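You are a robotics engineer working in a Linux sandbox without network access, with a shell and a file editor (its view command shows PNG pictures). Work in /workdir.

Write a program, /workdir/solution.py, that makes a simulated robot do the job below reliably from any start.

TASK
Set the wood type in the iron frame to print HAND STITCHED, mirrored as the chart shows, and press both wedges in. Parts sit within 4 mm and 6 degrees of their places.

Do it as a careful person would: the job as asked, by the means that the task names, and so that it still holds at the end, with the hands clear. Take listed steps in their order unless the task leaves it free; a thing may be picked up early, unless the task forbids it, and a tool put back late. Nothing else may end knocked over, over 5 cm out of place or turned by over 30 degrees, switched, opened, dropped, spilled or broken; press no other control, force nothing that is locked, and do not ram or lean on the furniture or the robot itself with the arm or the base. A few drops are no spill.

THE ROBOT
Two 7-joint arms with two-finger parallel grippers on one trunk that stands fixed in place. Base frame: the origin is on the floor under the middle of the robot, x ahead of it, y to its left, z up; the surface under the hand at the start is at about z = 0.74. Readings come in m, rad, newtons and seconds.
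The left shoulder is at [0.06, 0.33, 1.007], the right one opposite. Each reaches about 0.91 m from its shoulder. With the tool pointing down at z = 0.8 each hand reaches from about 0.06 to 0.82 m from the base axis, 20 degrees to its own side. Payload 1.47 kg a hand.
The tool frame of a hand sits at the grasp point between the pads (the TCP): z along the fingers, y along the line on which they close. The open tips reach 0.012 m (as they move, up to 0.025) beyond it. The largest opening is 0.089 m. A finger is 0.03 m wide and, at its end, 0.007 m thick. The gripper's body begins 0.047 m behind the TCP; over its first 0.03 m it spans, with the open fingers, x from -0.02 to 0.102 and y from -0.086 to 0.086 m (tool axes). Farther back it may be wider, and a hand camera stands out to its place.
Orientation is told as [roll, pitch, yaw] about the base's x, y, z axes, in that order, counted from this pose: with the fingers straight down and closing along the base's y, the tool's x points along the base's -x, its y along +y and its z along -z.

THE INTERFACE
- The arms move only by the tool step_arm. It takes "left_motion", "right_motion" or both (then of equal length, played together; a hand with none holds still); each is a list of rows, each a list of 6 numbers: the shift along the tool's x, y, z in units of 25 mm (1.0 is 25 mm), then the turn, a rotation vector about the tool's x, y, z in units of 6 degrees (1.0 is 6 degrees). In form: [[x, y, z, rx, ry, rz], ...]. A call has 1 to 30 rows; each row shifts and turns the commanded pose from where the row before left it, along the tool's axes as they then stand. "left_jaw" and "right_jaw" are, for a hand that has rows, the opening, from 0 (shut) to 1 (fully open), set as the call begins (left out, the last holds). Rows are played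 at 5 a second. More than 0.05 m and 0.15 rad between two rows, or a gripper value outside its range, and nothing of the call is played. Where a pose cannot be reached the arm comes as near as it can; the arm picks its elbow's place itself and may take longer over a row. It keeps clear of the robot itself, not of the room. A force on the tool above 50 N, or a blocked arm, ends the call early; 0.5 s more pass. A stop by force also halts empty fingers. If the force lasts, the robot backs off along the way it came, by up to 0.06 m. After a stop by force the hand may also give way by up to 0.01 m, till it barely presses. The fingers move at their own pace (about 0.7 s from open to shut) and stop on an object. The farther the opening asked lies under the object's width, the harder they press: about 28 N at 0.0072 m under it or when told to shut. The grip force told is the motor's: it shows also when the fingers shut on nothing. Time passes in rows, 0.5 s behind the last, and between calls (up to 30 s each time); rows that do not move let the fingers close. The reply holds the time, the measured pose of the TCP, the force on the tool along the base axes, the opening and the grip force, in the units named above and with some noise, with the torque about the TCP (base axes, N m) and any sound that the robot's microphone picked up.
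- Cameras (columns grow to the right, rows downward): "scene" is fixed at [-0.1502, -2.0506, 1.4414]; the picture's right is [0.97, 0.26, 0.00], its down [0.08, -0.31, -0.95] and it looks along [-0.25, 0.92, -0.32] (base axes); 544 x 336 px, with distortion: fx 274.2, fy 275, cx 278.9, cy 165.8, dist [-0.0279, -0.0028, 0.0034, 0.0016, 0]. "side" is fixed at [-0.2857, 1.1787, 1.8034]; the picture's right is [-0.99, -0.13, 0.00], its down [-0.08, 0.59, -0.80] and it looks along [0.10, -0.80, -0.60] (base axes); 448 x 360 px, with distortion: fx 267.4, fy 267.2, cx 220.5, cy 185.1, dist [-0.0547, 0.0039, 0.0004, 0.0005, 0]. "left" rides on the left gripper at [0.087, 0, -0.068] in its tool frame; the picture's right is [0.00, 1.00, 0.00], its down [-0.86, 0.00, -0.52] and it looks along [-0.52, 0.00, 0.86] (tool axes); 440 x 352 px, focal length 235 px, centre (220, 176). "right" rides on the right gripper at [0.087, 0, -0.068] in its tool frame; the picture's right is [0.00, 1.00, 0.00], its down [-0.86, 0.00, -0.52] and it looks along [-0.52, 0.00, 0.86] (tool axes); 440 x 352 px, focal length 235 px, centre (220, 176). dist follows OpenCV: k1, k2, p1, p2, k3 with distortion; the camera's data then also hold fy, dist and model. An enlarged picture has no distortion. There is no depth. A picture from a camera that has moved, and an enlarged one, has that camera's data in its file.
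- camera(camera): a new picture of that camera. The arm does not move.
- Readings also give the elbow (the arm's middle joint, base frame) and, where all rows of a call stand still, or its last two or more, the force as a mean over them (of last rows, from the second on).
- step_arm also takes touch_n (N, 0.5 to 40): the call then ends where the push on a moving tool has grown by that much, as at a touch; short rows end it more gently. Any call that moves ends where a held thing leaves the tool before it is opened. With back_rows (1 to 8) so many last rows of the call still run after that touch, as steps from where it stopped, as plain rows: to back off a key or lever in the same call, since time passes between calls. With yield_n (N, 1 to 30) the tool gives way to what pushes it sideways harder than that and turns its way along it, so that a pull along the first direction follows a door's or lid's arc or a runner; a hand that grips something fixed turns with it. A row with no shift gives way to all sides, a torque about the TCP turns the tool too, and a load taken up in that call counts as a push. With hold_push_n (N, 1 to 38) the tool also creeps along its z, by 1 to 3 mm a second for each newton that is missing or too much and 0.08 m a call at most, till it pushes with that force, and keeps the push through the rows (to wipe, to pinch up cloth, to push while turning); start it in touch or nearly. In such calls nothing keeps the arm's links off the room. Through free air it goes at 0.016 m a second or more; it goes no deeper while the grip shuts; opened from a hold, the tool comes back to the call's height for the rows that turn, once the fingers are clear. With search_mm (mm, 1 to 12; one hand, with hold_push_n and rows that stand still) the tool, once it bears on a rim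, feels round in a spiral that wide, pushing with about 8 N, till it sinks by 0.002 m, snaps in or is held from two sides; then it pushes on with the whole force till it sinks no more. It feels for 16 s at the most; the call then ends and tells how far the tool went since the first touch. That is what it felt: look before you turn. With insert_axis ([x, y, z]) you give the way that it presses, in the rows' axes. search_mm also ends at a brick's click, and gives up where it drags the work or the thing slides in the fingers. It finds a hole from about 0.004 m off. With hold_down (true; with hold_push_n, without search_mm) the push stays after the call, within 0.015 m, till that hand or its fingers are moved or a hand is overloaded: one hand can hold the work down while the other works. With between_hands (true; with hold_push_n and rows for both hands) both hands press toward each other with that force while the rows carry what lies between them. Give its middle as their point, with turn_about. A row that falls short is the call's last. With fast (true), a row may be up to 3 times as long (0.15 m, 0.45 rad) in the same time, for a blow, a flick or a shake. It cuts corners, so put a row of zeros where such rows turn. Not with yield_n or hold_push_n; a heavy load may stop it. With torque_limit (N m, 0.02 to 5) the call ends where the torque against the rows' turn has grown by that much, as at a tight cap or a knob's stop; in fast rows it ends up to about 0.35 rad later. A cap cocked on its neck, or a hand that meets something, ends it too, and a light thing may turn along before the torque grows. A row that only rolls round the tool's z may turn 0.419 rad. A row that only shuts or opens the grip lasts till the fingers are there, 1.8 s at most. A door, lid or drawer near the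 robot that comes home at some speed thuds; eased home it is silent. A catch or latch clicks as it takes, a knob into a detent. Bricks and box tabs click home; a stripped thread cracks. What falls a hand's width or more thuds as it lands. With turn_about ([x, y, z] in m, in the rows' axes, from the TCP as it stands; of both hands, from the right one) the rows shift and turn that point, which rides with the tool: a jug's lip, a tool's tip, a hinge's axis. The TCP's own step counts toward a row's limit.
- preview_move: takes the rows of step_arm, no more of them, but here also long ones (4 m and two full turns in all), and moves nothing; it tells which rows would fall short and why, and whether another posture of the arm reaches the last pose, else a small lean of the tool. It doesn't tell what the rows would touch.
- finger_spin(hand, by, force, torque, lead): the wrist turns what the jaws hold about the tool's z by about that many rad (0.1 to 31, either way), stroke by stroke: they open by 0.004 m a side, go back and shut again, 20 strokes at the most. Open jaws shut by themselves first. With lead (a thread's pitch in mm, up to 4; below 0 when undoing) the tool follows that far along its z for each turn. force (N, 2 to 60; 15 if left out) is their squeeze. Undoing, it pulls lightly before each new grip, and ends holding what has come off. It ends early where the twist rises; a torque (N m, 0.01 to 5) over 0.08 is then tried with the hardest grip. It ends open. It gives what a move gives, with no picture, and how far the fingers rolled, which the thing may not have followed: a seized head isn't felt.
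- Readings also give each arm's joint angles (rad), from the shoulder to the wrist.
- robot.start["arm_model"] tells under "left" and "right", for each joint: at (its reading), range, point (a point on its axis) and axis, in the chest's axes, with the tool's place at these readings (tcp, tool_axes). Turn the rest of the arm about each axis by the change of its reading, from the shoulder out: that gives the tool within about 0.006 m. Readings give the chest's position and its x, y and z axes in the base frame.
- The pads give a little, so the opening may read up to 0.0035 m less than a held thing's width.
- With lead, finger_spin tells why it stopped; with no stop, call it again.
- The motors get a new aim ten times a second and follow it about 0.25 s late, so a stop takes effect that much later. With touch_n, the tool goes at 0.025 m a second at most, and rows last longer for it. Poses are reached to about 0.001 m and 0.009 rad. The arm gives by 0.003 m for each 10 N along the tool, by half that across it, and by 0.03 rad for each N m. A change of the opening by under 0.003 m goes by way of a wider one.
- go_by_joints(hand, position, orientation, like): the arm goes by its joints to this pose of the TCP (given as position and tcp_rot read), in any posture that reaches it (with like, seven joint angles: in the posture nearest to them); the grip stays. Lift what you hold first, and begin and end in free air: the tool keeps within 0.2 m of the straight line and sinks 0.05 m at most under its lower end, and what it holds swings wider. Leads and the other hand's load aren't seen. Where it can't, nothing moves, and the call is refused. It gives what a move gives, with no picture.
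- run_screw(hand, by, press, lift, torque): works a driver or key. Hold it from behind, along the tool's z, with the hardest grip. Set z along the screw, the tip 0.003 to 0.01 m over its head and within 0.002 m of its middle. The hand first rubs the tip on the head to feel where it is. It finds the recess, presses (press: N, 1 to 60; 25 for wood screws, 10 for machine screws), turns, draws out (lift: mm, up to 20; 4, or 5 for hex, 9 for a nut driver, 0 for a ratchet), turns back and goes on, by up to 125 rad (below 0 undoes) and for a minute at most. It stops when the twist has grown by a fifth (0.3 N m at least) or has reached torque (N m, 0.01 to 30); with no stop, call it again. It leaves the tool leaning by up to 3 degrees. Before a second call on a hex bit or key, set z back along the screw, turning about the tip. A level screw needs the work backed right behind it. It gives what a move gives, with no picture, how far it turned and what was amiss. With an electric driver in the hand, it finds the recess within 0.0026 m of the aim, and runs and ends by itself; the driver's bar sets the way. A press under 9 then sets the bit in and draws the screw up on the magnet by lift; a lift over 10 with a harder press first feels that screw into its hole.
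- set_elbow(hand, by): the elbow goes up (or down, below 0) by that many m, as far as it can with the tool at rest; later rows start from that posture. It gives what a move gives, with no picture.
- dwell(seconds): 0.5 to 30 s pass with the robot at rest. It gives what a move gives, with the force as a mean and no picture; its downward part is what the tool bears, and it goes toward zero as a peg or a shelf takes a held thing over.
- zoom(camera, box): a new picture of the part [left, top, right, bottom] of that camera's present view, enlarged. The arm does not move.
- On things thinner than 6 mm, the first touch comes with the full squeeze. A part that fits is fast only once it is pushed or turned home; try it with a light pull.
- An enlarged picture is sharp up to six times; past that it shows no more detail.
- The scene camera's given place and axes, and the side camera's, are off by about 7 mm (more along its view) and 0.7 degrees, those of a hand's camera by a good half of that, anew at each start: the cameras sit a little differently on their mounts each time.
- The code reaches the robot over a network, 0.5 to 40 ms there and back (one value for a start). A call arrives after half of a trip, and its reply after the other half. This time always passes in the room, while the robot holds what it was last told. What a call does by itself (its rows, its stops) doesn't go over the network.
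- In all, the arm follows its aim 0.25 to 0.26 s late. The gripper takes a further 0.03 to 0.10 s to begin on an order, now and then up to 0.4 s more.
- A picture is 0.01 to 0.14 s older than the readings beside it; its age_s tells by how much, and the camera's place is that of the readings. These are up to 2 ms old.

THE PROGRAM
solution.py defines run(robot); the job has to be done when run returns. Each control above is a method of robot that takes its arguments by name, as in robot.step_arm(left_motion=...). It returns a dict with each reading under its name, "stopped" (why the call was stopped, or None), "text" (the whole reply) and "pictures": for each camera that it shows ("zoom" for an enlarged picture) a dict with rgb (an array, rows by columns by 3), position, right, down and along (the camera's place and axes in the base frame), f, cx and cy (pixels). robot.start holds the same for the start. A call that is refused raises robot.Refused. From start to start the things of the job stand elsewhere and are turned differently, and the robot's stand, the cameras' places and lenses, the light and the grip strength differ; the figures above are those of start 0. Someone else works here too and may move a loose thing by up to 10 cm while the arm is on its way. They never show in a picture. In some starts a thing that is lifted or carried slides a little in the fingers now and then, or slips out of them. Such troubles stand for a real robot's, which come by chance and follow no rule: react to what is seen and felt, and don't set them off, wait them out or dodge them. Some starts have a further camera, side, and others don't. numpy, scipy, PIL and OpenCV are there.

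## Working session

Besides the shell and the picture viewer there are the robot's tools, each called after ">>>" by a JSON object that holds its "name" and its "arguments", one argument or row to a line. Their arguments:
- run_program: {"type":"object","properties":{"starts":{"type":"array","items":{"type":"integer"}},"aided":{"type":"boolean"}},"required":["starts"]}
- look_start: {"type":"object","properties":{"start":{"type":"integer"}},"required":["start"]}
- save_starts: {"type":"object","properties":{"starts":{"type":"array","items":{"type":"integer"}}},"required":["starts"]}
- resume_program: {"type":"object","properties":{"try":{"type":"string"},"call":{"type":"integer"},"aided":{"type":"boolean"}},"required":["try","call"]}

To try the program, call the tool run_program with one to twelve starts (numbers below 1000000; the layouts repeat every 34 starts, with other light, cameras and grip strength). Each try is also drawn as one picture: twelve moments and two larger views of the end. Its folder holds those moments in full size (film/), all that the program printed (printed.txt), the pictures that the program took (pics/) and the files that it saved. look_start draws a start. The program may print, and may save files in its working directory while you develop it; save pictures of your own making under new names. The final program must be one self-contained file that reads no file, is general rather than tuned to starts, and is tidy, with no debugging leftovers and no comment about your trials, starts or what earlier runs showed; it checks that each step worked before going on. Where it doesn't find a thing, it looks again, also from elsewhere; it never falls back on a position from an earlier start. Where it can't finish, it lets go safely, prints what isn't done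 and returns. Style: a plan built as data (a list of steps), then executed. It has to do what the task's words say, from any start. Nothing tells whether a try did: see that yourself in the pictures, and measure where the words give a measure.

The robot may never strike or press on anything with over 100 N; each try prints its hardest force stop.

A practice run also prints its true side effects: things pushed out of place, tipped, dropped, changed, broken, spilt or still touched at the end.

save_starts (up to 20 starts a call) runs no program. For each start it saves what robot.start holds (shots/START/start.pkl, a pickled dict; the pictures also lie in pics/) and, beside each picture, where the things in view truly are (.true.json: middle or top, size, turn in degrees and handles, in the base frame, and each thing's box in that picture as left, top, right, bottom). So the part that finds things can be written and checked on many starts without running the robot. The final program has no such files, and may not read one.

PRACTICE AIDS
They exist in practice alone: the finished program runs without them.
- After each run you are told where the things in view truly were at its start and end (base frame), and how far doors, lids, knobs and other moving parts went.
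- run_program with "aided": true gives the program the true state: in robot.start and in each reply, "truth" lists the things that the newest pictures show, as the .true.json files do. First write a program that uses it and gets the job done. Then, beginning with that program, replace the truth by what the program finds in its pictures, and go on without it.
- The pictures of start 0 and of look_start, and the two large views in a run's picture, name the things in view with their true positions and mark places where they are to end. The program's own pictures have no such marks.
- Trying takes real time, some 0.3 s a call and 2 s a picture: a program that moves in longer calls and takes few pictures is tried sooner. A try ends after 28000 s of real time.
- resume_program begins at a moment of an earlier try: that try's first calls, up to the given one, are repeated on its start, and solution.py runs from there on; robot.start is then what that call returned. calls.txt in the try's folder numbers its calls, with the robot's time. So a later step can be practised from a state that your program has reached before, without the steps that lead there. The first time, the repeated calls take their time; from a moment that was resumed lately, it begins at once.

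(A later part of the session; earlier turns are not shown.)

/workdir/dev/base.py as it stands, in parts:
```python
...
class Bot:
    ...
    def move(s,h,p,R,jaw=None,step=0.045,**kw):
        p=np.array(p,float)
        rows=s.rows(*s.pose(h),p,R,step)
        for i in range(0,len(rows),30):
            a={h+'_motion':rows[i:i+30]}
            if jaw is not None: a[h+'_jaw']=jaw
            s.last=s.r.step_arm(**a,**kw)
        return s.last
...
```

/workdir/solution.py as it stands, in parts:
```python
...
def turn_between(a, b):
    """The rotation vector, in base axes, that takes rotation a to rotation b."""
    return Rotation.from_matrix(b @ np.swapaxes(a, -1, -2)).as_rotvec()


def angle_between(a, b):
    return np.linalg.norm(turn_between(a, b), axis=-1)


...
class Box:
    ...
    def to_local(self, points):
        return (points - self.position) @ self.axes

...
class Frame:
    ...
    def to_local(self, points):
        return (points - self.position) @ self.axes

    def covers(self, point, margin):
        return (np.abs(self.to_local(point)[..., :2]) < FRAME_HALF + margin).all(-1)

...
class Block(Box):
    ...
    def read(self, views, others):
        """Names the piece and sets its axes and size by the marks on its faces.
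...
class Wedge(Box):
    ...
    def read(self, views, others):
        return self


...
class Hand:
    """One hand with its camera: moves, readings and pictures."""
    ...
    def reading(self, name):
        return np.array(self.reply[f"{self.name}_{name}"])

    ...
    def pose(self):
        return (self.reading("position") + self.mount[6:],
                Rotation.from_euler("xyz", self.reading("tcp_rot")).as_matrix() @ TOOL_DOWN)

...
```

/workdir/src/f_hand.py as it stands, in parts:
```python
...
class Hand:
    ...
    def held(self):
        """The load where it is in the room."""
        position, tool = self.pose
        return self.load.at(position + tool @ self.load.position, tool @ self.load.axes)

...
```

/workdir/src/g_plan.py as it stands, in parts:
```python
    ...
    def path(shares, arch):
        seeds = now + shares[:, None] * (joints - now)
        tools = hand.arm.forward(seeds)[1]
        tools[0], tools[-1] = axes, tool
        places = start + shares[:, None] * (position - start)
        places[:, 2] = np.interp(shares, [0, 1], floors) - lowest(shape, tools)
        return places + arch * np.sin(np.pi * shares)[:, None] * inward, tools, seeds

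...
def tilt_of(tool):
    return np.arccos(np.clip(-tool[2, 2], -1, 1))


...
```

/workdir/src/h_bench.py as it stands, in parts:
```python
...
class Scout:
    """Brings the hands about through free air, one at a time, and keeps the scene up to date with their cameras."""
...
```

```bash
cd /workdir && df -h . /tmp | cat; du -sh runs; free -m; cat > dev/trace.py <<'EOF'


# ======================= DEV TRACE =======================
import pickle, time as _time, traceback, collections, resource
np.set_printoptions(precision=2, suppress=True, linewidth=200)
_log = None; _job = None; _depth = [0]; _recent = collections.deque(maxlen=5); _dumps = [0]; _calls=[0]; _truth={}
def _now(): return max(h.reply['time'] for h in _job.hands) if _job else 0
def P(*a): print('%6.1f #%d' % (_now(), _calls[0]), '  ' * _depth[0], *a, file=_log, flush=True)
def _d(p):
    if isinstance(p, Part):
        up = np.abs(p.axes[2]).argmax()
        return '<%s %s%s t%.0f %s yaw%.0f cr%.2f ld%.0f>' % (p.name, '+-'[int(p.axes[2, up] < 0)], 'xyz'[up], np.degrees(np.arccos(min(1, abs(p.axes[2, up])))),
            np.round(p.position * 1e3, 1), np.degrees(np.arctan2(p.axes[1, up - 2], p.axes[0, up - 2])), p.credit, p.lead)
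    if isinstance(p, Transfer):
        return '{%s c%.1f w%.0f tiltB%.0f %s %s}' % (p.hold.hand.name, p.cost, p.hold.grip.width * 1e3, np.degrees(tilt_of(p.end.axes @ p.hold.grip.turn)), 'FINAL' if p.final else 'stage', np.round(p.end.position * 1e3))
    if isinstance(p, Hand): return p.name
    if isinstance(p, View): return 'view'
    if isinstance(p, (list, tuple)): return '[' + ' '.join(_d(x) for x in p[:4]) + ('..%d' % len(p) if len(p) > 4 else '') + ']'
    if isinstance(p, np.ndarray): return str(np.round(p * 1e3, 1)) if p.ndim == 1 else 'arr'
    if isinstance(p, float): return '%.4f' % p
    return str(p)
def _box(b): return b and dict(vars(b), cls=type(b).__name__)
def _dump(tag, views=None):
    sc = _job.scene; _dumps[0] += 1
    if _dumps[0] > 40: return
    vs = [dict(png=cv2.imencode('.jpg', v.rgb, [1, 97])[1], f=v.f, centre=v.centre, told=v.told, mount=v.mount.copy(), opening=v.opening, wood=v.wood) for v in (views or _recent)]
    name = 'd%02d_%s.pkl' % (_dumps[0], tag)
    pickle.dump(dict(views=vs, frame=sc.frame and sc.frame.values, trays=[_box(t) for t in sc.trays], chart=_box(sc.chart), parts=[_box(p) for p in sc.parts], misses=sc.misses,
                     hands=[dict(pose=h.pose, load=_box(h.load), grip=h.grip and tuple(h.grip), mount=h.mount, wood=h.wood, joints=h.reading('joint angles')) for h in _job.hands]), open(name, 'wb'))
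    P('dumped', name)
def _wrap(cls, name, before=True, after=None):
    f = getattr(cls, name)
    def g(self, *a, **k):
        if before: P(name, *map(_d, a))
        _depth[0] += 1; t = _time.process_time()
        try: r = f(self, *a, **k)
        except Setback as e:
            if not hasattr(e, 'seen'): e.seen = 1; P('SETBACK', e); _dump('setback')
            raise
        finally: _depth[0] -= 1
        if after: after(self, r, _time.process_time() - t, *a, **k)
        return r
    setattr(cls, name, g)
def _stock(self, r, t, views, point, radius):
    P('stock cpu %.1f' % t, len(r), 'puzzles', ''.join(sorted(p.name[0] for p in self.scene.parts)))
    for p in self.scene.parts:
        if np.linalg.norm((p.position - point)[:2]) < radius: P('     ', _d(p))
    if radius == EVERYWHERE: P('mounts', *[h.mount * 1e3 for h in self.hands], 'frame', self.scene.frame.values * [1e3, 1e3, 57.3], 'chart', self.scene.chart is not None, len(self.scene.trays))
    if radius < EVERYWHERE or _SAVE_SURVEY: _dump('stock', views)
_SAVE_SURVEY = True
for _n in ('survey', 'explore', 'park'): _wrap(Scout, _n, before=_n != 'park')
_wrap(Scout, 'fly', False)
_wrap(Scout, 'take_stock', False, _stock)
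for _n in ('transfer', 'insert', 'lower', 'put_away', 'release', 'enter'): _wrap(Worker, _n)
_wrap(Worker, 'pick', False, lambda s, r, t, part, move: P('picked', r, 'opening %.1f' % (move.hold.hand.opening * 1e3), 'F', move.hold.hand.reading('wrist_force')))
_wrap(Worker, 'push_down', True, lambda s, r, t, w, f: P('height %.2f' % (r * 1e3), 'snaps', [h.snaps for h in s.hands]))
for _n in ('seek',): _wrap(Job, _n)
_confirm = Scout.confirm
def _c(self, part, views, *a):
    old = copy.copy(part); r = _confirm(self, part, views, *a)
    if len(views) == 1 or not r: P('confirm', r, _d(part), 'moved', _d(part.position - old.position), '%.1f deg' % np.degrees(angle_between(part.axes, old.axes)),
        'local', _d(self.scene.frame.to_local(part.position)) if self.scene.frame.covers(part.position, 0) else '')
    return r
Scout.confirm = _c
_ff = fit_frame
def fit_frame(frame, *a, **k):
    new, share = _ff(frame, *a, **k); P('frame', np.r_[frame.to_local(new.position)[:2] * 1e3, np.degrees(new.values[2] - frame.values[2])], 'share %.2f' % share); return new, share
_fh = fit_held
def fit_held(part, view, tool):
    r = _fh(part, view, tool)
    P('held', r and ('shift', _d((r.position - part.position) @ tool), 'turn', np.degrees(turn_between(part.axes, r.axes) @ tool), 'cr %.2f' % r.credit))
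    if r is None: _dump('held', [view])
    return r
_pt = plan_transfers
def plan_transfers(part, slot, hands, scene, margin):
    t = _time.process_time(); r = _pt(part, slot, hands, scene, margin); P('plan', _d(part), 'm%.1f' % (margin * 1e3), *map(_d, r), 'cpu %.1f' % (_time.process_time() - t)); return r
_view = Hand.view
def _v(self, *a):
    v = _view(self, *a); _recent.append(v); return v
Hand.view = _v
_play = Hand.play
def _p(self, rows, opening=None, **o):
    r = _play(self, rows, opening, **o)
    extra = [l[:150] for l in self.reply['text'].split('\n') if l.startswith('heard') or 'fell short' in l or 'short' in l]
    if r or extra or (o.keys() & {'touch_n', 'search_mm'} and self.load and _job.scene.frame.covers(self.pose[0], 0.02)):
        at = _d(_job.scene.frame.to_local(self.held.position)) if self.load else _d(self.pose[0])
        P('  move', len(rows), {k: v for k, v in o.items()}, at, 'F', self.reading('wrist_force'), (r or '')[:75], *extra)
    return r
Hand.play = _p
_perform = Job.perform
def _pf(self, step):
    P('STEP', step.title); r = _perform(self, step)
    if not r: P('STEP FAILED')
    return r
Job.perform = _pf
_init = Job.__init__
def _i(self, robot):
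    global _job
    _init(self, robot); _job = self
Job.__init__ = _i
class _Counting:
    def __init__(s, r): s.r = r; s.start = r.start; s.Refused = r.Refused
    def __getattr__(s, n):
        f = getattr(s.r, n)
        def g(**k):
            _calls[0] += 1
            try: return f(**k)
            except s.Refused as e: P('REFUSED', n, str(e)[:200]); raise
        return g
_run = run
def run(robot):
    global _log
    _log = open('log.txt', 'w'); t = _time.time()
    try: _run(_Counting(robot))
    except Exception: P(traceback.format_exc()); _dump('crash'); raise
    P('END real %.0f cpu %.0f mem %.0f' % (_time.time() - t, _time.process_time(), resource.getrusage(0).ru_maxrss / 1e3))
EOF
cat > dev/mk.sh <<'EOF'
cd /workdir; cat src/*.py dev/trace.py > solution.py; python -c "import ast;ast.parse(open('solution.py').read())" && wc -l solution.py
EOF
sh dev/mk.sh; python -m pyflakes solution.py 2>&1 | head
```

```text
Filesystem      Size  Used Avail Use% Mounted on
/dev/vda        252G  3.6G   78G   5% /
/dev/vda        252G  3.6G   78G   5% /
1.5G	runs
               total        used        free      shared  buff/cache   available
Mem:            3984         320        3613          13         284        3664
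Swap:              0           0           0
2201 solution.py
python3.13: No module named pyflakes
```

```bash
cd /workdir && python - <<'EOF'
s=open('dev/trace.py').read()
s=s.replace("""            _calls[0] += 1
""","""            _calls[0] += 1
            if _setbacks[0] > _MAX_SETBACKS or _now() > 1500 or os.path.exists('/workdir/STOP'): raise RuntimeError('dev abort')
""").replace("e.seen = 1; P(","e.seen = 1; _setbacks[0] += 1; P(").replace("import pickle,","_setbacks = [0]; _MAX_SETBACKS = 6\nimport os, pickle,")
open('dev/trace.py','w').write(s)
EOF
sh dev/mk.sh
```

```text
2203 solution.py
```

>>> {"name": "run_program", "arguments": {
  "starts": [0,7,9,3]
}}

```text
start 0: the program crashed; ended at 237 s after 343 calls; force stops 0; side effects: ty a0 is still touched; picture: runs/014_start0/film.png
truly, at the start (base frame, m): iron type frame middle [0.499, 0.008, 0.748], turned -93.0 degrees; letter h block middle [0.407, 0.068, 0.752], turned 45.0 degrees; letter a block middle [0.378, 0.392, 0.752], turned -168.0 degrees; letter n block middle [0.39, -0.069, 0.752], turned 75.0 degrees; letter d block middle [0.627, 0.038, 0.752], turned -67.0 degrees; sprig block middle [0.654, -0.079, 0.752], turned 121.0 degrees; letter s block middle [0.519, -0.045, 0.763], turned -88.0 degrees; letter t block middle [0.522, -0.351, 0.768], turned 149.0 degrees; letter i block middle [0.623, 0.31, 0.768], turned 100.0 degrees; letter t block middle [0.384, -0.112, 0.752], turned -139.0 degrees; letter c block middle [0.544, 0.165, 0.768], turned 0.0 degrees; letter h block middle [0.475, 0.033, 0.763], turned 86.0 degrees; letter e block middle [0.616, 0.235, 0.768], turned 135.0 degrees; letter d block middle [0.464, -0.138, 0.752], turned -98.0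 degrees; brass wedge middle [0.632, -0.303, 0.773], turned 57.0 degrees; brass wedge middle [0.366, -0.392, 0.773], turned 13.0 degrees
truly, at the end (base frame, m): iron type frame middle [0.499, 0.008, 0.748], turned -93.0 degrees; letter h block middle [0.407, 0.068, 0.752], turned 45.0 degrees; letter a block middle [0.375, 0.012, 0.818], turned -90.0 degrees; letter n block middle [0.39, -0.069, 0.752], turned 75.0 degrees; sprig block middle [0.654, -0.079, 0.752], turned 121.0 degrees; letter i block middle [0.623, 0.31, 0.768], turned 100.0 degrees; letter t block middle [0.384, -0.112, 0.752], turned -139.0 degrees; letter c block middle [0.544, 0.165, 0.768], turned 0.0 degrees; letter h block middle [0.519, -0.061, 0.759], turned -93.0 degrees; letter e block middle [0.616, 0.235, 0.768], turned 135.0 degrees; brass wedge middle [0.632, -0.303, 0.773], turned 57.0 degrees; brass wedge middle [0.366, -0.392, 0.773], turned 13.0 degrees; letter k block middle [0.42, 0.185, 0.768], turned -90.0 degrees; wood type board middle [0.495, 0.255, 0.75], turned -90.0 degrees; letter l block middle [0.589, -0.255, 0.768], turned -93.0 degrees; wedge parts board middle [0.501, -0.32, 0.75], turned -93.0 degrees
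While trying to set A (place 2 from the right in the back row): the right hand did not get through: there is no free way
While trying to set A (place 2 from the right in the back row): the right hand did not get through: there is no free way
While trying to set A (place 2 from the right in the back row): the right hand did not get through: there is no free way
While trying to set A (place 2 from the right in the back row): the right hand did not get through: there is no free way
While trying to set A (place 2 from the right in the back row): the right hand did not get through: there is no free way
While trying to set A (place 2 from the right in the back row): the right hand did not get through: there is no free way
While trying to set A (place 2 from the right in the back row): the right hand did not get through: there is no free way
Traceback (most recent call last):
  File "solution.py", line 2201, in run
    try: _run(_Counting(robot))
         ~~~~^^^^^^^^^^^^^^^^^^
  File "solution.py", line 2078, in run
    undone = list(itertools.dropwhile(job.perform, plan))
  File "solution.py", line 2178, in _pf
    P('STEP', step.title); r = _perform(self, step)
                               ~~~~~~~~^^^^^^^^^^^^
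  File "solution.py", line 2042, in perform
    self.tidy_up()
    ~~~~~~~~~~~~^^
  File "solution.py", line 2035, in tidy_up
    self.put_away(hand)
    ~~~~~~~~~~~~~^^^^^^
  File "solution.py", line 2122, in g
    try: r = f(self, *a, **k)
             ~^^^^^^^^^^^^^^^
  File "solution.py", line 1838, in put_away
    hand.look_at_load()
    ~~~~~~~~~~~~~~~~~^^
  File "solution.py", line 1211, in look_at_load
    view = self.view(2, self.held.position)
  File "solution.py", line 2165, in _v
    v = _view(self, *a); _recent.append(v); return v
  File "solution.py", line 1270, in view
    whole = self.robot.camera(camera=self.name)["pictures"][self.name]
            ~~~~~~~~~~~~~~~~~^^^^^^^^^^^^^^^^^^
  File "solution.py", line 2193, in g
    if _setbacks[0] > _MAX_SETBACKS or _now() > 1500 or os.path.exists('/workdir/STOP'): raise RuntimeError('dev abort')
                                                                                         ^^^^^^^^^^^^^^^^^^^^^^^^^^^^^^^
RuntimeError: dev abort

start 7: the program crashed; ended at 1502 s after 1466 calls; force stops 0; side effects: none; picture: runs/014_start7/film.png
truly, at the start (base frame, m): iron type frame middle [0.605, 0.03, 0.748], turned -90.0 degrees; letter h block middle [0.43, 0.124, 0.752], turned 179.0 degrees; letter a block middle [0.695, 0.087, 0.752], turned -28.0 degrees; letter n block middle [0.711, -0.053, 0.752], turned 95.0 degrees; letter d block middle [0.684, 0.39, 0.768], turned 159.0 degrees; sprig block middle [0.683, -0.274, 0.768], turned -110.0 degrees; letter s block middle [0.462, -0.228, 0.768], turned -46.0 degrees; letter t block middle [0.545, -0.089, 0.752], turned 8.0 degrees; letter i block middle [0.54, 0.138, 0.752], turned -34.0 degrees; letter t block middle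 [0.463, -0.422, 0.752], turned 89.0 degrees; letter c block middle [0.486, 0.076, 0.752], turned -92.0 degrees; letter h block middle [0.435, -0.035, 0.752], turned -132.0 degrees; letter e block middle [0.705, 0.454, 0.752], turned 153.0 degrees; letter d block middle [0.48, 0.008, 0.752], turned -132.0 degrees; brass wedge middle [0.527, 0.04, 0.757], turned -143.0 degrees; brass wedge middle [0.631, -0.279, 0.773], turned 61.0 degrees
truly, at the end (base frame, m): iron type frame middle [0.605, 0.03, 0.748], turned -90.0 degrees; letter h block middle [0.466, -0.022, 0.752], turned -90.0 degrees; letter a block middle [0.629, -0.017, 0.759], turned -90.0 degrees; letter n block middle [0.629, 0.003, 0.759], turned -90.0 degrees; letter d block middle [0.602, 0.264, 0.768], turned -91.0 degrees; sprig block middle [0.629, 0.061, 0.759], turned -90.0 degrees; letter s block middle [0.581, -0.039, 0.759], turned -90.0 degrees; letter t block middle [0.581, -0.022, 0.759], turned -90.0 degrees; letter i block middle [0.581, -0.007, 0.759], turned -90.0 degrees; letter t block middle [0.481, -0.097, 0.767], turned 116.0 degrees; letter c block middle [0.481, -0.097, 0.749], turned 127.0 degrees; letter h block middle [0.629, -0.037, 0.759], turned -90.0 degrees; letter e block middle [0.645, 0.341, 0.768], turned -90.0 degrees; letter d block middle [0.629, 0.023, 0.759], turned -90.0 degrees; brass wedge middle [0.629, 0.1, 0.764], turned 90.0 degrees; brass wedge middle [0.466, 0.068, 0.757], turned -90.0 degrees
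 wedge (place 6 from the right in the back row) does not go home
While trying to check the forme: E does not rest as it was put
While trying to check the forme: I met something on its way down
While trying to check the forme: the right hand did not get through: there is no free way
While trying to check the forme: the right hand did not get through: there is no free way
While trying to check the forme: the right hand did not get through: there is no free way
While trying to check the forme: the right hand did not get through: there is no free way
Traceback (most recent call last):
  File "solution.py", line 2201, in run
    try: _run(_Counting(robot))
         ~~~~^^^^^^^^^^^^^^^^^^
  File "solution.py", line 2078, in run
    undone = list(itertools.dropwhile(job.perform, plan))
  File "solution.py", line 2178, in _pf
    P('STEP', step.title); r = _perform(self, step)
                               ~~~~~~~~^^^^^^^^^^^^
  File "solution.py", line 2043, in perform
    if step.action(self):
       ~~~~~~~~~~~^^^^^^
  File "solution.py", line 1958, in look_over
    self.survey()
    ~~~~~~~~~~~^^
  File "solution.py", line 2122, in g
    try: r = f(self, *a, **k)
             ~^^^^^^^^^^^^^^^
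  File "solution.py", line 1686, in survey
    self.park(hand)
    ~~~~~~~~~^^^^^^
  File "solution.py", line 2122, in g
    try: r = f(self, *a, **k)
             ~^^^^^^^^^^^^^^^
  File "solution.py", line 1672, in park
    hand.swing(spot, FACING_OUT)
    ~~~~~~~~~~^^^^^^^^^^^^^^^^^^
  File "solution.py", line 1257, in swing
    self.reply = self.robot.go_by_joints(
                 ~~~~~~~~~~~~~~~~~~~~~~~^
  File "solution.py", line 2193, in g
    if _setbacks[0] > _MAX_SETBACKS or _now() > 1500 or os.path.exists('/workdir/STOP'): raise RuntimeError('dev abort')
                                                                                         ^^^^^^^^^^^^^^^^^^^^^^^^^^^^^^^
RuntimeError: dev abort

start 9: the program crashed; ended at 1077 s after 990 calls; force stops 0; side effects: ty wedge0 is still touched; picture: runs/014_start9/film.png
truly, at the start (base frame, m): iron type frame middle [0.599, 0.021, 0.748], turned -92.0 degrees; letter h block middle [0.576, 0.062, 0.763], turned 84.0 degrees; letter a block middle [0.748, 0.331, 0.768], turned 150.0 degrees; letter n block middle [0.754, 0.068, 0.752], turned -159.0 degrees; letter d block middle [0.504, 0.076, 0.752], turned -72.0 degrees; sprig block middle [0.544, 0.138, 0.752], turned -165.0 degrees; letter s block middle [0.636, -0.123, 0.748], turned 119.0 degrees; letter t block middle [0.434, -0.029, 0.752], turned 26.0 degrees; letter i block middle [0.451, 0.09, 0.752], turned -30.0 degrees; letter t block middle [0.687, 0.01, 0.752], turned 178.0 degrees; letter c block middle [0.575, -0.025, 0.761], turned -1.0 degrees; letter h block middle [0.511, 0.457, 0.752], turned -88.0 degrees; letter e block middle [0.63, 0.242, 0.768], turned 167.0 degrees; letter d block middle [0.69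, 0.05, 0.752], turned -66.0 degrees; brass wedge middle [0.593, -0.118, 0.748], turned 86.0 degrees; brass wedge middle [0.492, -0.024, 0.757], turned 171.0 degrees
truly, at the end (base frame, m): iron type frame middle [0.599, 0.021, 0.748], turned -92.0 degrees; letter h block middle [0.575, 0.036, 0.759], turned -92.0 degrees; letter a block middle [0.621, -0.026, 0.759], turned -92.0 degrees; letter n block middle [0.622, -0.006, 0.759], turned -92.0 degrees; letter d block middle [0.623, 0.013, 0.759], turned -92.0 degrees; sprig block middle [0.624, 0.051, 0.759], turned -92.0 degrees; letter s block middle [0.572, -0.047, 0.759], turned -92.0 degrees; letter t block middle [0.573, -0.03, 0.759], turned -92.0 degrees; letter i block middle [0.573, -0.016, 0.759], turned -92.0 degrees; letter t block middle [0.575, -0.001, 0.759], turned -92.0 degrees; letter c block middle [0.575, 0.017, 0.759], turned -92.0 degrees; letter h block middle [0.62, -0.047, 0.759], turned -92.0 degrees; letter e block middle [0.576, 0.055, 0.759], turned -92.0 degrees; letter d block middle [0.577, 0.072, 0.759], turned -92.0 degrees; brass wedge middle [0.464, -0.007, 0.827], turned -170.0 degrees; brass wedge middle [0.626, 0.09, 0.764], turned -92.0 degrees
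While trying to set N (place 3 from the right in the back row): N (place 3 from the right in the back row) does not go in
While trying to set sprig (place 5 from the right in the back row): the fingers did not close on sprig
While trying to set sprig (place 5 from the right in the back row): the load slipped out
While trying to set C (place 5 from the right in the front row): C (place 5 from the right in the front row) does not go in
While trying to set E (place 7 from the right in the front row): E (place 7 from the right in the front row) does not go in
While trying to set wedge (place 9 from the right in the front row): the left hand did not get through: there is no free way
While trying to set wedge (place 9 from the right in the front row): the left hand did not get through: there is no free way
Traceback (most recent call last):
  File "solution.py", line 2201, in run
    try: _run(_Counting(robot))
         ~~~~^^^^^^^^^^^^^^^^^^
  File "solution.py", line 2078, in run
    undone = list(itertools.dropwhile(job.perform, plan))
  File "solution.py", line 2178, in _pf
    P('STEP', step.title); r = _perform(self, step)
                               ~~~~~~~~^^^^^^^^^^^^
  File "solution.py", line 2042, in perform
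    self.tidy_up()
    ~~~~~~~~~~~~^^
  File "solution.py", line 2035, in tidy_up
    self.put_away(hand)
    ~~~~~~~~~~~~~^^^^^^
  File "solution.py", line 2122, in g
    try: r = f(self, *a, **k)
             ~^^^^^^^^^^^^^^^
  File "solution.py", line 1838, in put_away
    hand.look_at_load()
    ~~~~~~~~~~~~~~~~~^^
  File "solution.py", line 1211, in look_at_load
    view = self.view(2, self.held.position)
  File "solution.py", line 2165, in _v
    v = _view(self, *a); _recent.append(v); return v
  File "solution.py", line 1270, in view
    whole = self.robot.camera(camera=self.name)["pictures"][self.name]
            ~~~~~~~~~~~~~~~~~^^^^^^^^^^^^^^^^^^
  File "solution.py", line 2193, in g
    if _setbacks[0] > _MAX_SETBACKS or _now() > 1500 or os.path.exists('/workdir/STOP'): raise RuntimeError('dev abort')
                                                                                         ^^^^^^^^^^^^^^^^^^^^^^^^^^^^^^^
RuntimeError: dev abort

start 3: the program ran to its end; ended at 1473 s after 1605 calls; force stops 0; side effects: none; picture: runs/014_start3/film.png
truly, at the start (base frame, m): iron type frame middle [0.539, -0.104, 0.748], turned 13.0 degrees; letter h block middle [0.666, 0.122, 0.768], turned -61.0 degrees; letter a block middle [0.507, 0.249, 0.768], turned -85.0 degrees; letter n block middle [0.716, -0.384, 0.752], turned 18.0 degrees; letter d block middle [0.436, 0.295, 0.768], turned -113.0 degrees; sprig block middle [0.429, -0.191, 0.752], turned 120.0 degrees; letter s block middle [0.668, -0.181, 0.752], turned 45.0 degrees; letter t block middle [0.427, -0.041, 0.749], turned -77.0 degrees; letter i block middle [0.515, -0.06, 0.769], turned -106.0 degrees; letter t block middle [0.505, -0.298, 0.768], turned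 14.0 degrees; letter c block middle [0.616, 0.027, 0.752], turned -165.0 degrees; letter h block middle [0.706, 0.076, 0.752], turned -131.0 degrees; letter e block middle [0.611, 0.184, 0.768], turned -143.0 degrees; letter d block middle [0.712, 0.32, 0.752], turned -91.0 degrees; brass wedge middle [0.57, -0.128, 0.762], turned -163.0 degrees; brass wedge middle [0.412, -0.398, 0.773], turned 150.0 degrees
truly, at the end (base frame, m): iron type frame middle [0.539, -0.104, 0.748], turned 13.0 degrees; letter a block middle [0.579, -0.069, 0.759], turned 13.0 degrees; letter n block middle [0.559, -0.074, 0.759], turned 13.0 degrees; letter d block middle [0.541, -0.079, 0.759], turned 13.0 degrees; sprig block middle [0.503, -0.087, 0.759], turned 13.0 degrees; letter t block middle [0.567, -0.122, 0.759], turned 13.0 degrees; letter i block middle [0.581, -0.118, 0.759], turned 13.0 degrees; letter c block middle [0.55, -0.125, 0.759], turned 13.0 degrees; letter h block middle [0.53, -0.13, 0.759], turned 13.0 degrees; letter e block middle [0.513, -0.135, 0.759], turned 13.0 degrees; letter d block middle [0.495, -0.138, 0.759], turned 13.0 degrees; brass wedge middle [0.465, -0.096, 0.764], turned -167.0 degrees; wedge parts board middle [0.539, -0.361, 0.75], turned -87.0 degrees; letter r block middle [0.627, -0.427, 0.768], turned -87.0 degrees; letter l block middle [0.62, -0.287, 0.768], turned -87.0 degrees; wood type board middle [0.542, 0.216, 0.75], turned -91.0 degrees
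While trying to set A (place 2 from the right in the back row): the fingers did not close on A
While trying to look over the bench: the frame is not seen clearly
While trying to set E (place 7 from the right in the front row): E (place 7 from the right in the front row) does not go in
The type is set and both wedges are pressed in.
```

```bash
cd /workdir; tail -1 runs/014_start3/log.txt; cut -c1-210 runs/014_start0/log.txt | head -110
```

```text
1472.5 #1605  END real 2073 cpu 134 mem 474
   0.0 #0  STEP look over the bench
   0.0 #0  survey
  94.4 #251    frame [-2.68 -0.83 -1.23] share 0.90
  94.4 #251    stock cpu 22.5 35 puzzles ACDDEHHIKLNRSTTsww
  94.4 #251          <D +z t0 [ 464.5 -138.1  752.2] yaw-98 cr1.11 ld40>
  94.4 #251          <H +z t0 [407.5  68.  751.9] yaw45 cr1.08 ld38>
  94.4 #251          <D +z t0 [627.7  37.9 752.1] yaw-66 cr1.13 ld41>
  94.4 #251          <N +z t0 [390.4 -69.1 752. ] yaw75 cr1.10 ld47>
  94.4 #251          <H +y t34 [476.   32.3 763.4] yaw-5 cr1.11 ld35>
  94.4 #251          <S -y t35 [519.7 -45.7 763.4] yaw2 cr1.11 ld32>
  94.4 #251          <T +z t0 [ 384.4 -112.2  752. ] yaw-139 cr1.07 ld63>
  94.4 #251          <sprig +z t0 [654.5 -79.1 752.2] yaw121 cr0.79 ld447>
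  94.4 #251          <C +z t0 [544.6 165.  768.2] yaw-0 cr0.90 ld44>
  94.4 #251          <T +z t0 [ 522.8 -351.7  768. ] yaw149 cr1.02 ld62>
  94.4 #251          <K +z t0 [420.6 185.  768.2] yaw-90 cr1.05 ld57>
  94.4 #251          <I +z t0 [623.6 310.  768.3] yaw100 cr0.97 ld33>
  94.4 #251          <E +z t0 [616.7 235.2 768.2] yaw136 cr0.99 ld14>
  94.4 #251          <R +z t0 [ 582.6 -394.7  768.3] yaw-93 cr1.01 ld45>
  94.4 #251          <L +z t0 [ 590.  -255.1  768.3] yaw-93 cr0.93 ld58>
  94.4 #251          <A +z t0 [378.8 392.  751.9] yaw-168 cr1.02 ld84>
  94.4 #251          <wedge +z t0 [ 632.4 -303.3  773.6] yaw57 cr0.70 ld0>
  94.4 #251          <wedge +z t0 [ 366.3 -392.3  773.9] yaw12 cr0.53 ld0>
  94.4 #251    mounts [-1.04 -0.15  2.03  6.91  9.72  6.06 -0.33  0.57  0.46] [-2.4  -0.87 -2.12 -5.55 -0.72  0.23  0.31 -0.55  0.06] frame [499.26   7.71 266.79] chart True 2
  94.4 #251    dumped d01_stock.pkl
  94.4 #251  STEP read the unclear pieces
  94.4 #251  STEP clear the frame
  94.4 #251  transfer <S -y t35 [519.7 -45.7 763.4] yaw2 cr1.11 ld32> {right c7.1 w17 tiltB30 stage [510. 250. 768.]}
 124.0 #254      confirm True <S -y t35 [519.9 -45.8 763.4] yaw2 cr1.15 ld28> moved [ 0.2 -0.1 -0. ] 0.1 deg local [52.2 23.6  6.4]
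 129.4 #257    picked True opening 16.7 F [ 0.  -0.4  0.7]
 134.1 #261    held ('shift', '[-0.   0.  -0.1]', 'turn', array([ 0.  ,  1.03, -0.  ]), 'cr 0.94')
 134.1 #261    lower right {right c7.1 w17 tiltB30 stage [510. 250. 768.]}
 139.1 #263        move 9 {'touch_n': 3.5} [-242.4   -2.1   11.5] F [-0.1  0.  -0.2] stopped in row 9 (right hand): the force on the tool changed by as much as 
 139.1 #263      release right <S +z t0 [510.  250.  767.5] yaw-60 cr1.11 ld32>
 142.1 #267        confirm True <S +z t0 [510.6 249.8 767.5] yaw-60 cr1.18 ld29> moved [-0.1 -0.  -0. ] 0.2 deg local 
 142.1 #267  transfer <H +y t34 [476.   32.3 763.4] yaw-5 cr1.11 ld35> {right c7.6 w21 tiltB30 stage [375.  10. 752.]}
 147.8 #270      confirm True <H +y t34 [476.2  32.6 763.4] yaw-5 cr1.19 ld54> moved [ 0.1  0.3 -0. ] 0.0 deg local [-23.6 -24.5   6.4]
 153.2 #273    picked True opening 21.0 F [-0.1 -0.8 -0.5]
 160.5 #277    held ('shift', '[-0.  -0.1  0.1]', 'turn', array([ 0.  , -0.63, -0.  ]), 'cr 1.04')
 160.5 #277    lower right {right c7.6 w21 tiltB30 stage [375.  10. 752.]}
 166.2 #279        move 9 {'touch_n': 3.5} [   4.9 -123.7   -4.6] F [-0.3  0.5  0.9] stopped in row 9 (right hand): the force on the tool changed by as much as 
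 166.2 #279      release right <H +z t0 [375.   10.  751.5] yaw-90 cr1.11 ld35>
 169.2 #283        confirm True <H +z t0 [374.9   9.5 751.5] yaw-89 cr1.20 ld64> moved [-0.6 -0.3 -0. ] 1.3 deg local 
 169.2 #283  STEP set H (place 1 from the right in the back row)
 169.2 #283  plan <H +z t0 [407.5  68.  751.9] yaw45 cr1.08 ld38> m1.2 {right c4.2 w21 tiltB0 FINAL [519. -61. 758.]} cpu 0.3
 169.2 #283  plan <H +z t0 [374.9   9.5 751.5] yaw-89 cr1.20 ld64> m1.2 {right c3.9 w21 tiltB0 FINAL [519. -61. 758.]} cpu 0.3
 169.2 #283  transfer <H +z t0 [374.9   9.5 751.5] yaw-89 cr1.20 ld64> {right c3.9 w21 tiltB0 FINAL [519. -61. 758.]} H (place 1 from the right in the back row)
 171.4 #286      confirm True <H +z t0 [375.6   9.6 751.5] yaw-89 cr1.18 ld62> moved [ 0.7  0.  -0. ] 0.6 deg local 
 176.8 #289    picked True opening 21.3 F [0.3 0.9 1.5]
 180.6 #293    held ('shift', '[-0.   0.2 -0.3]', 'turn', array([-0.  ,  1.09,  0.  ]), 'cr 1.17')
 180.6 #293    frame [ 0.22  0.13 -0.09] share 0.98
 180.6 #293    insert right H (place 1 from the right in the back row)
 180.6 #293      enter right H (place 1 from the right in the back row) 0.0030
 183.8 #294          move 11 {'touch_n': 5} [64.  24.5 14.7] F [ 0.5  0.3 -0.3] 
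 183.8 #296        held ('shift', '[-0.  -0.2  0.2]', 'turn', array([ 0.  , -0.09, -0.  ]), 'cr 1.21')
 183.8 #296        frame [-0.42  0.15 -0.  ] share 0.94
 186.3 #297          move 8 {'touch_n': 4} [65.4 23.9  3.2] F [-0.8  0.  -0.2] 
 187.6 #298        move 4 {'touch_n': 3} [67.7 23.4  3. ] F [0.5 0.1 0.2] 
 187.6 #298      release right <H +z t0 [519.6 -61.  758.5] yaw-93 cr1.21 ld1039>
 190.6 #302        frame [ 0.23 -0.05  0.03] share 1.00
 190.6 #302        confirm True <H +z t0 [519.2 -60.9 758.5] yaw-93 cr1.21 ld62> moved [0.3 0.4 0. ] 0.2 deg local [67.3 23.7  1.5]
 190.6 #302  STEP set A (place 2 from the right in the back row)
 190.6 #302  plan <A +z t0 [378.8 392.  751.9] yaw-168 cr1.02 ld84> m1.2 {left c5.4 w20 tiltB0 stage [375.  10. 752.]} {right c4.5 w24 tiltB0 FINAL [521. -40. 758.]} cpu 1.0
 190.6 #302  transfer <A +z t0 [378.8 392.  751.9] yaw-168 cr1.02 ld84> {left c5.4 w20 tiltB0 stage [375.  10. 752.]} A (place 2 from the right in the back row)
 199.4 #308      confirm True <A +z t0 [378.3 391.6 751.9] yaw-168 cr1.20 ld111> moved [-0.4 -0.4 -0. ] 0.3 deg local 
 204.8 #311    picked True opening 20.3 F [ 0.6 -0.2  0.3]
 210.1 #315    held ('shift', '[-0.   0.4 -1.3]', 'turn', array([-0.  , -0.61,  0.  ]), 'cr 1.13')
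 210.1 #315    lower left {left c5.4 w20 tiltB0 stage [375.  10. 752.]}
 215.3 #317        move 8 {'touch_n': 3.5} [   3.3 -123.6   -3.9] F [-0.8  0.6  0.1] stopped in row 8 (left hand): the force on the tool changed by as much as w
 215.3 #317      release left <A +z t0 [375.   10.  751.5] yaw-90 cr1.02 ld84>
 218.3 #321        confirm True <A +z t0 [375.   10.9 751.5] yaw-90 cr1.16 ld111> moved [-0.8 -0.6 -0. ] 0.2 deg local 
 218.3 #321  plan <A +z t0 [375.   10.9 751.5] yaw-90 cr1.16 ld111> m1.2 {right c4.5 w24 tiltB0 FINAL [521. -40. 758.]} cpu 0.3
 218.3 #321  transfer <A +z t0 [375.   10.9 751.5] yaw-90 cr1.16 ld111> {right c4.5 w24 tiltB0 FINAL [521. -40. 758.]} A (place 2 from the right in the back row)
 226.6 #327      confirm True <A +z t0 [375.2  11.3 751.5] yaw-90 cr1.16 ld109> moved [ 0.1  0.5 -0. ] 0.4 deg local 
 232.3 #330    picked True opening 24.2 F [ 0.7 -0.5  0.3]
 234.2 #331      SETBACK the right hand did not get through: there is no free way
 234.2 #331      dumped d02_setback.pkl
 234.2 #331  put_away right
 234.2 #333    held ('shift', '[-0.  -0.1 -0.5]', 'turn', array([ 0.  , -0.41, -0.  ]), 'cr 1.23')
 234.2 #333      SETBACK the right hand did not get through: there is no free way
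 234.2 #333      dumped d03_setback.pkl
 234.2 #333  put_away right
 234.2 #335    held ('shift', '[-0.   0.1  0.3]', 'turn', array([0.  , 0.03, 0.  ]), 'cr 1.24')
 234.2 #335      SETBACK the right hand did not get through: there is no free way
 234.2 #335      dumped d04_setback.pkl
 234.2 #335  put_away right
 234.2 #337    held ('shift', '[-0.   0.   0.1]', 'turn', array([ 0.  , -0.01,  0.  ]), 'cr 1.25')
 234.2 #337      SETBACK the right hand did not get through: there is no free way
 234.2 #337      dumped d05_setback.pkl
 234.2 #337  put_away right
 234.2 #339    held ('shift', '[-0.  0. -0.]', 'turn', array([ 0.  , -0.01,  0.  ]), 'cr 1.24')
 234.2 #339      SETBACK the right hand did not get through: there is no free way
 234.2 #339      dumped d06_setback.pkl
 234.2 #339  put_away right
 234.2 #341    held ('shift', '[-0.  0. -0.]', 'turn', array([ 0., -0., -0.]), 'cr 1.24')
 234.2 #341      SETBACK the right hand did not get through: there is no free way
 234.2 #341      dumped d07_setback.pkl
 234.2 #341  put_away right
 234.2 #343    held ('shift', '[-0.  0. -0.]', 'turn', array([ 0.  , -0.01, -0.  ]), 'cr 1.24')
 234.2 #343      SETBACK the right hand did not get through: there is no free way
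 234.2 #343      dumped d08_setback.pkl
 234.2 #343  put_away right
 234.2 #344  Traceback (most recent call last):
  File "solution.py", line 2201, in run
    try: _run(_Counting(robot))
         ~~~~^^^^^^^^^^^^^^^^^^
  File "solution.py", line 2078, in run
    undone = list(itertools.dropwhile(job.perform, plan))
  File "solution.py", line 2178, in _pf
    P('STEP', step.title); r = _perform(self, step)
                               ~~~~~~~~^^^^^^^^^^^^
```

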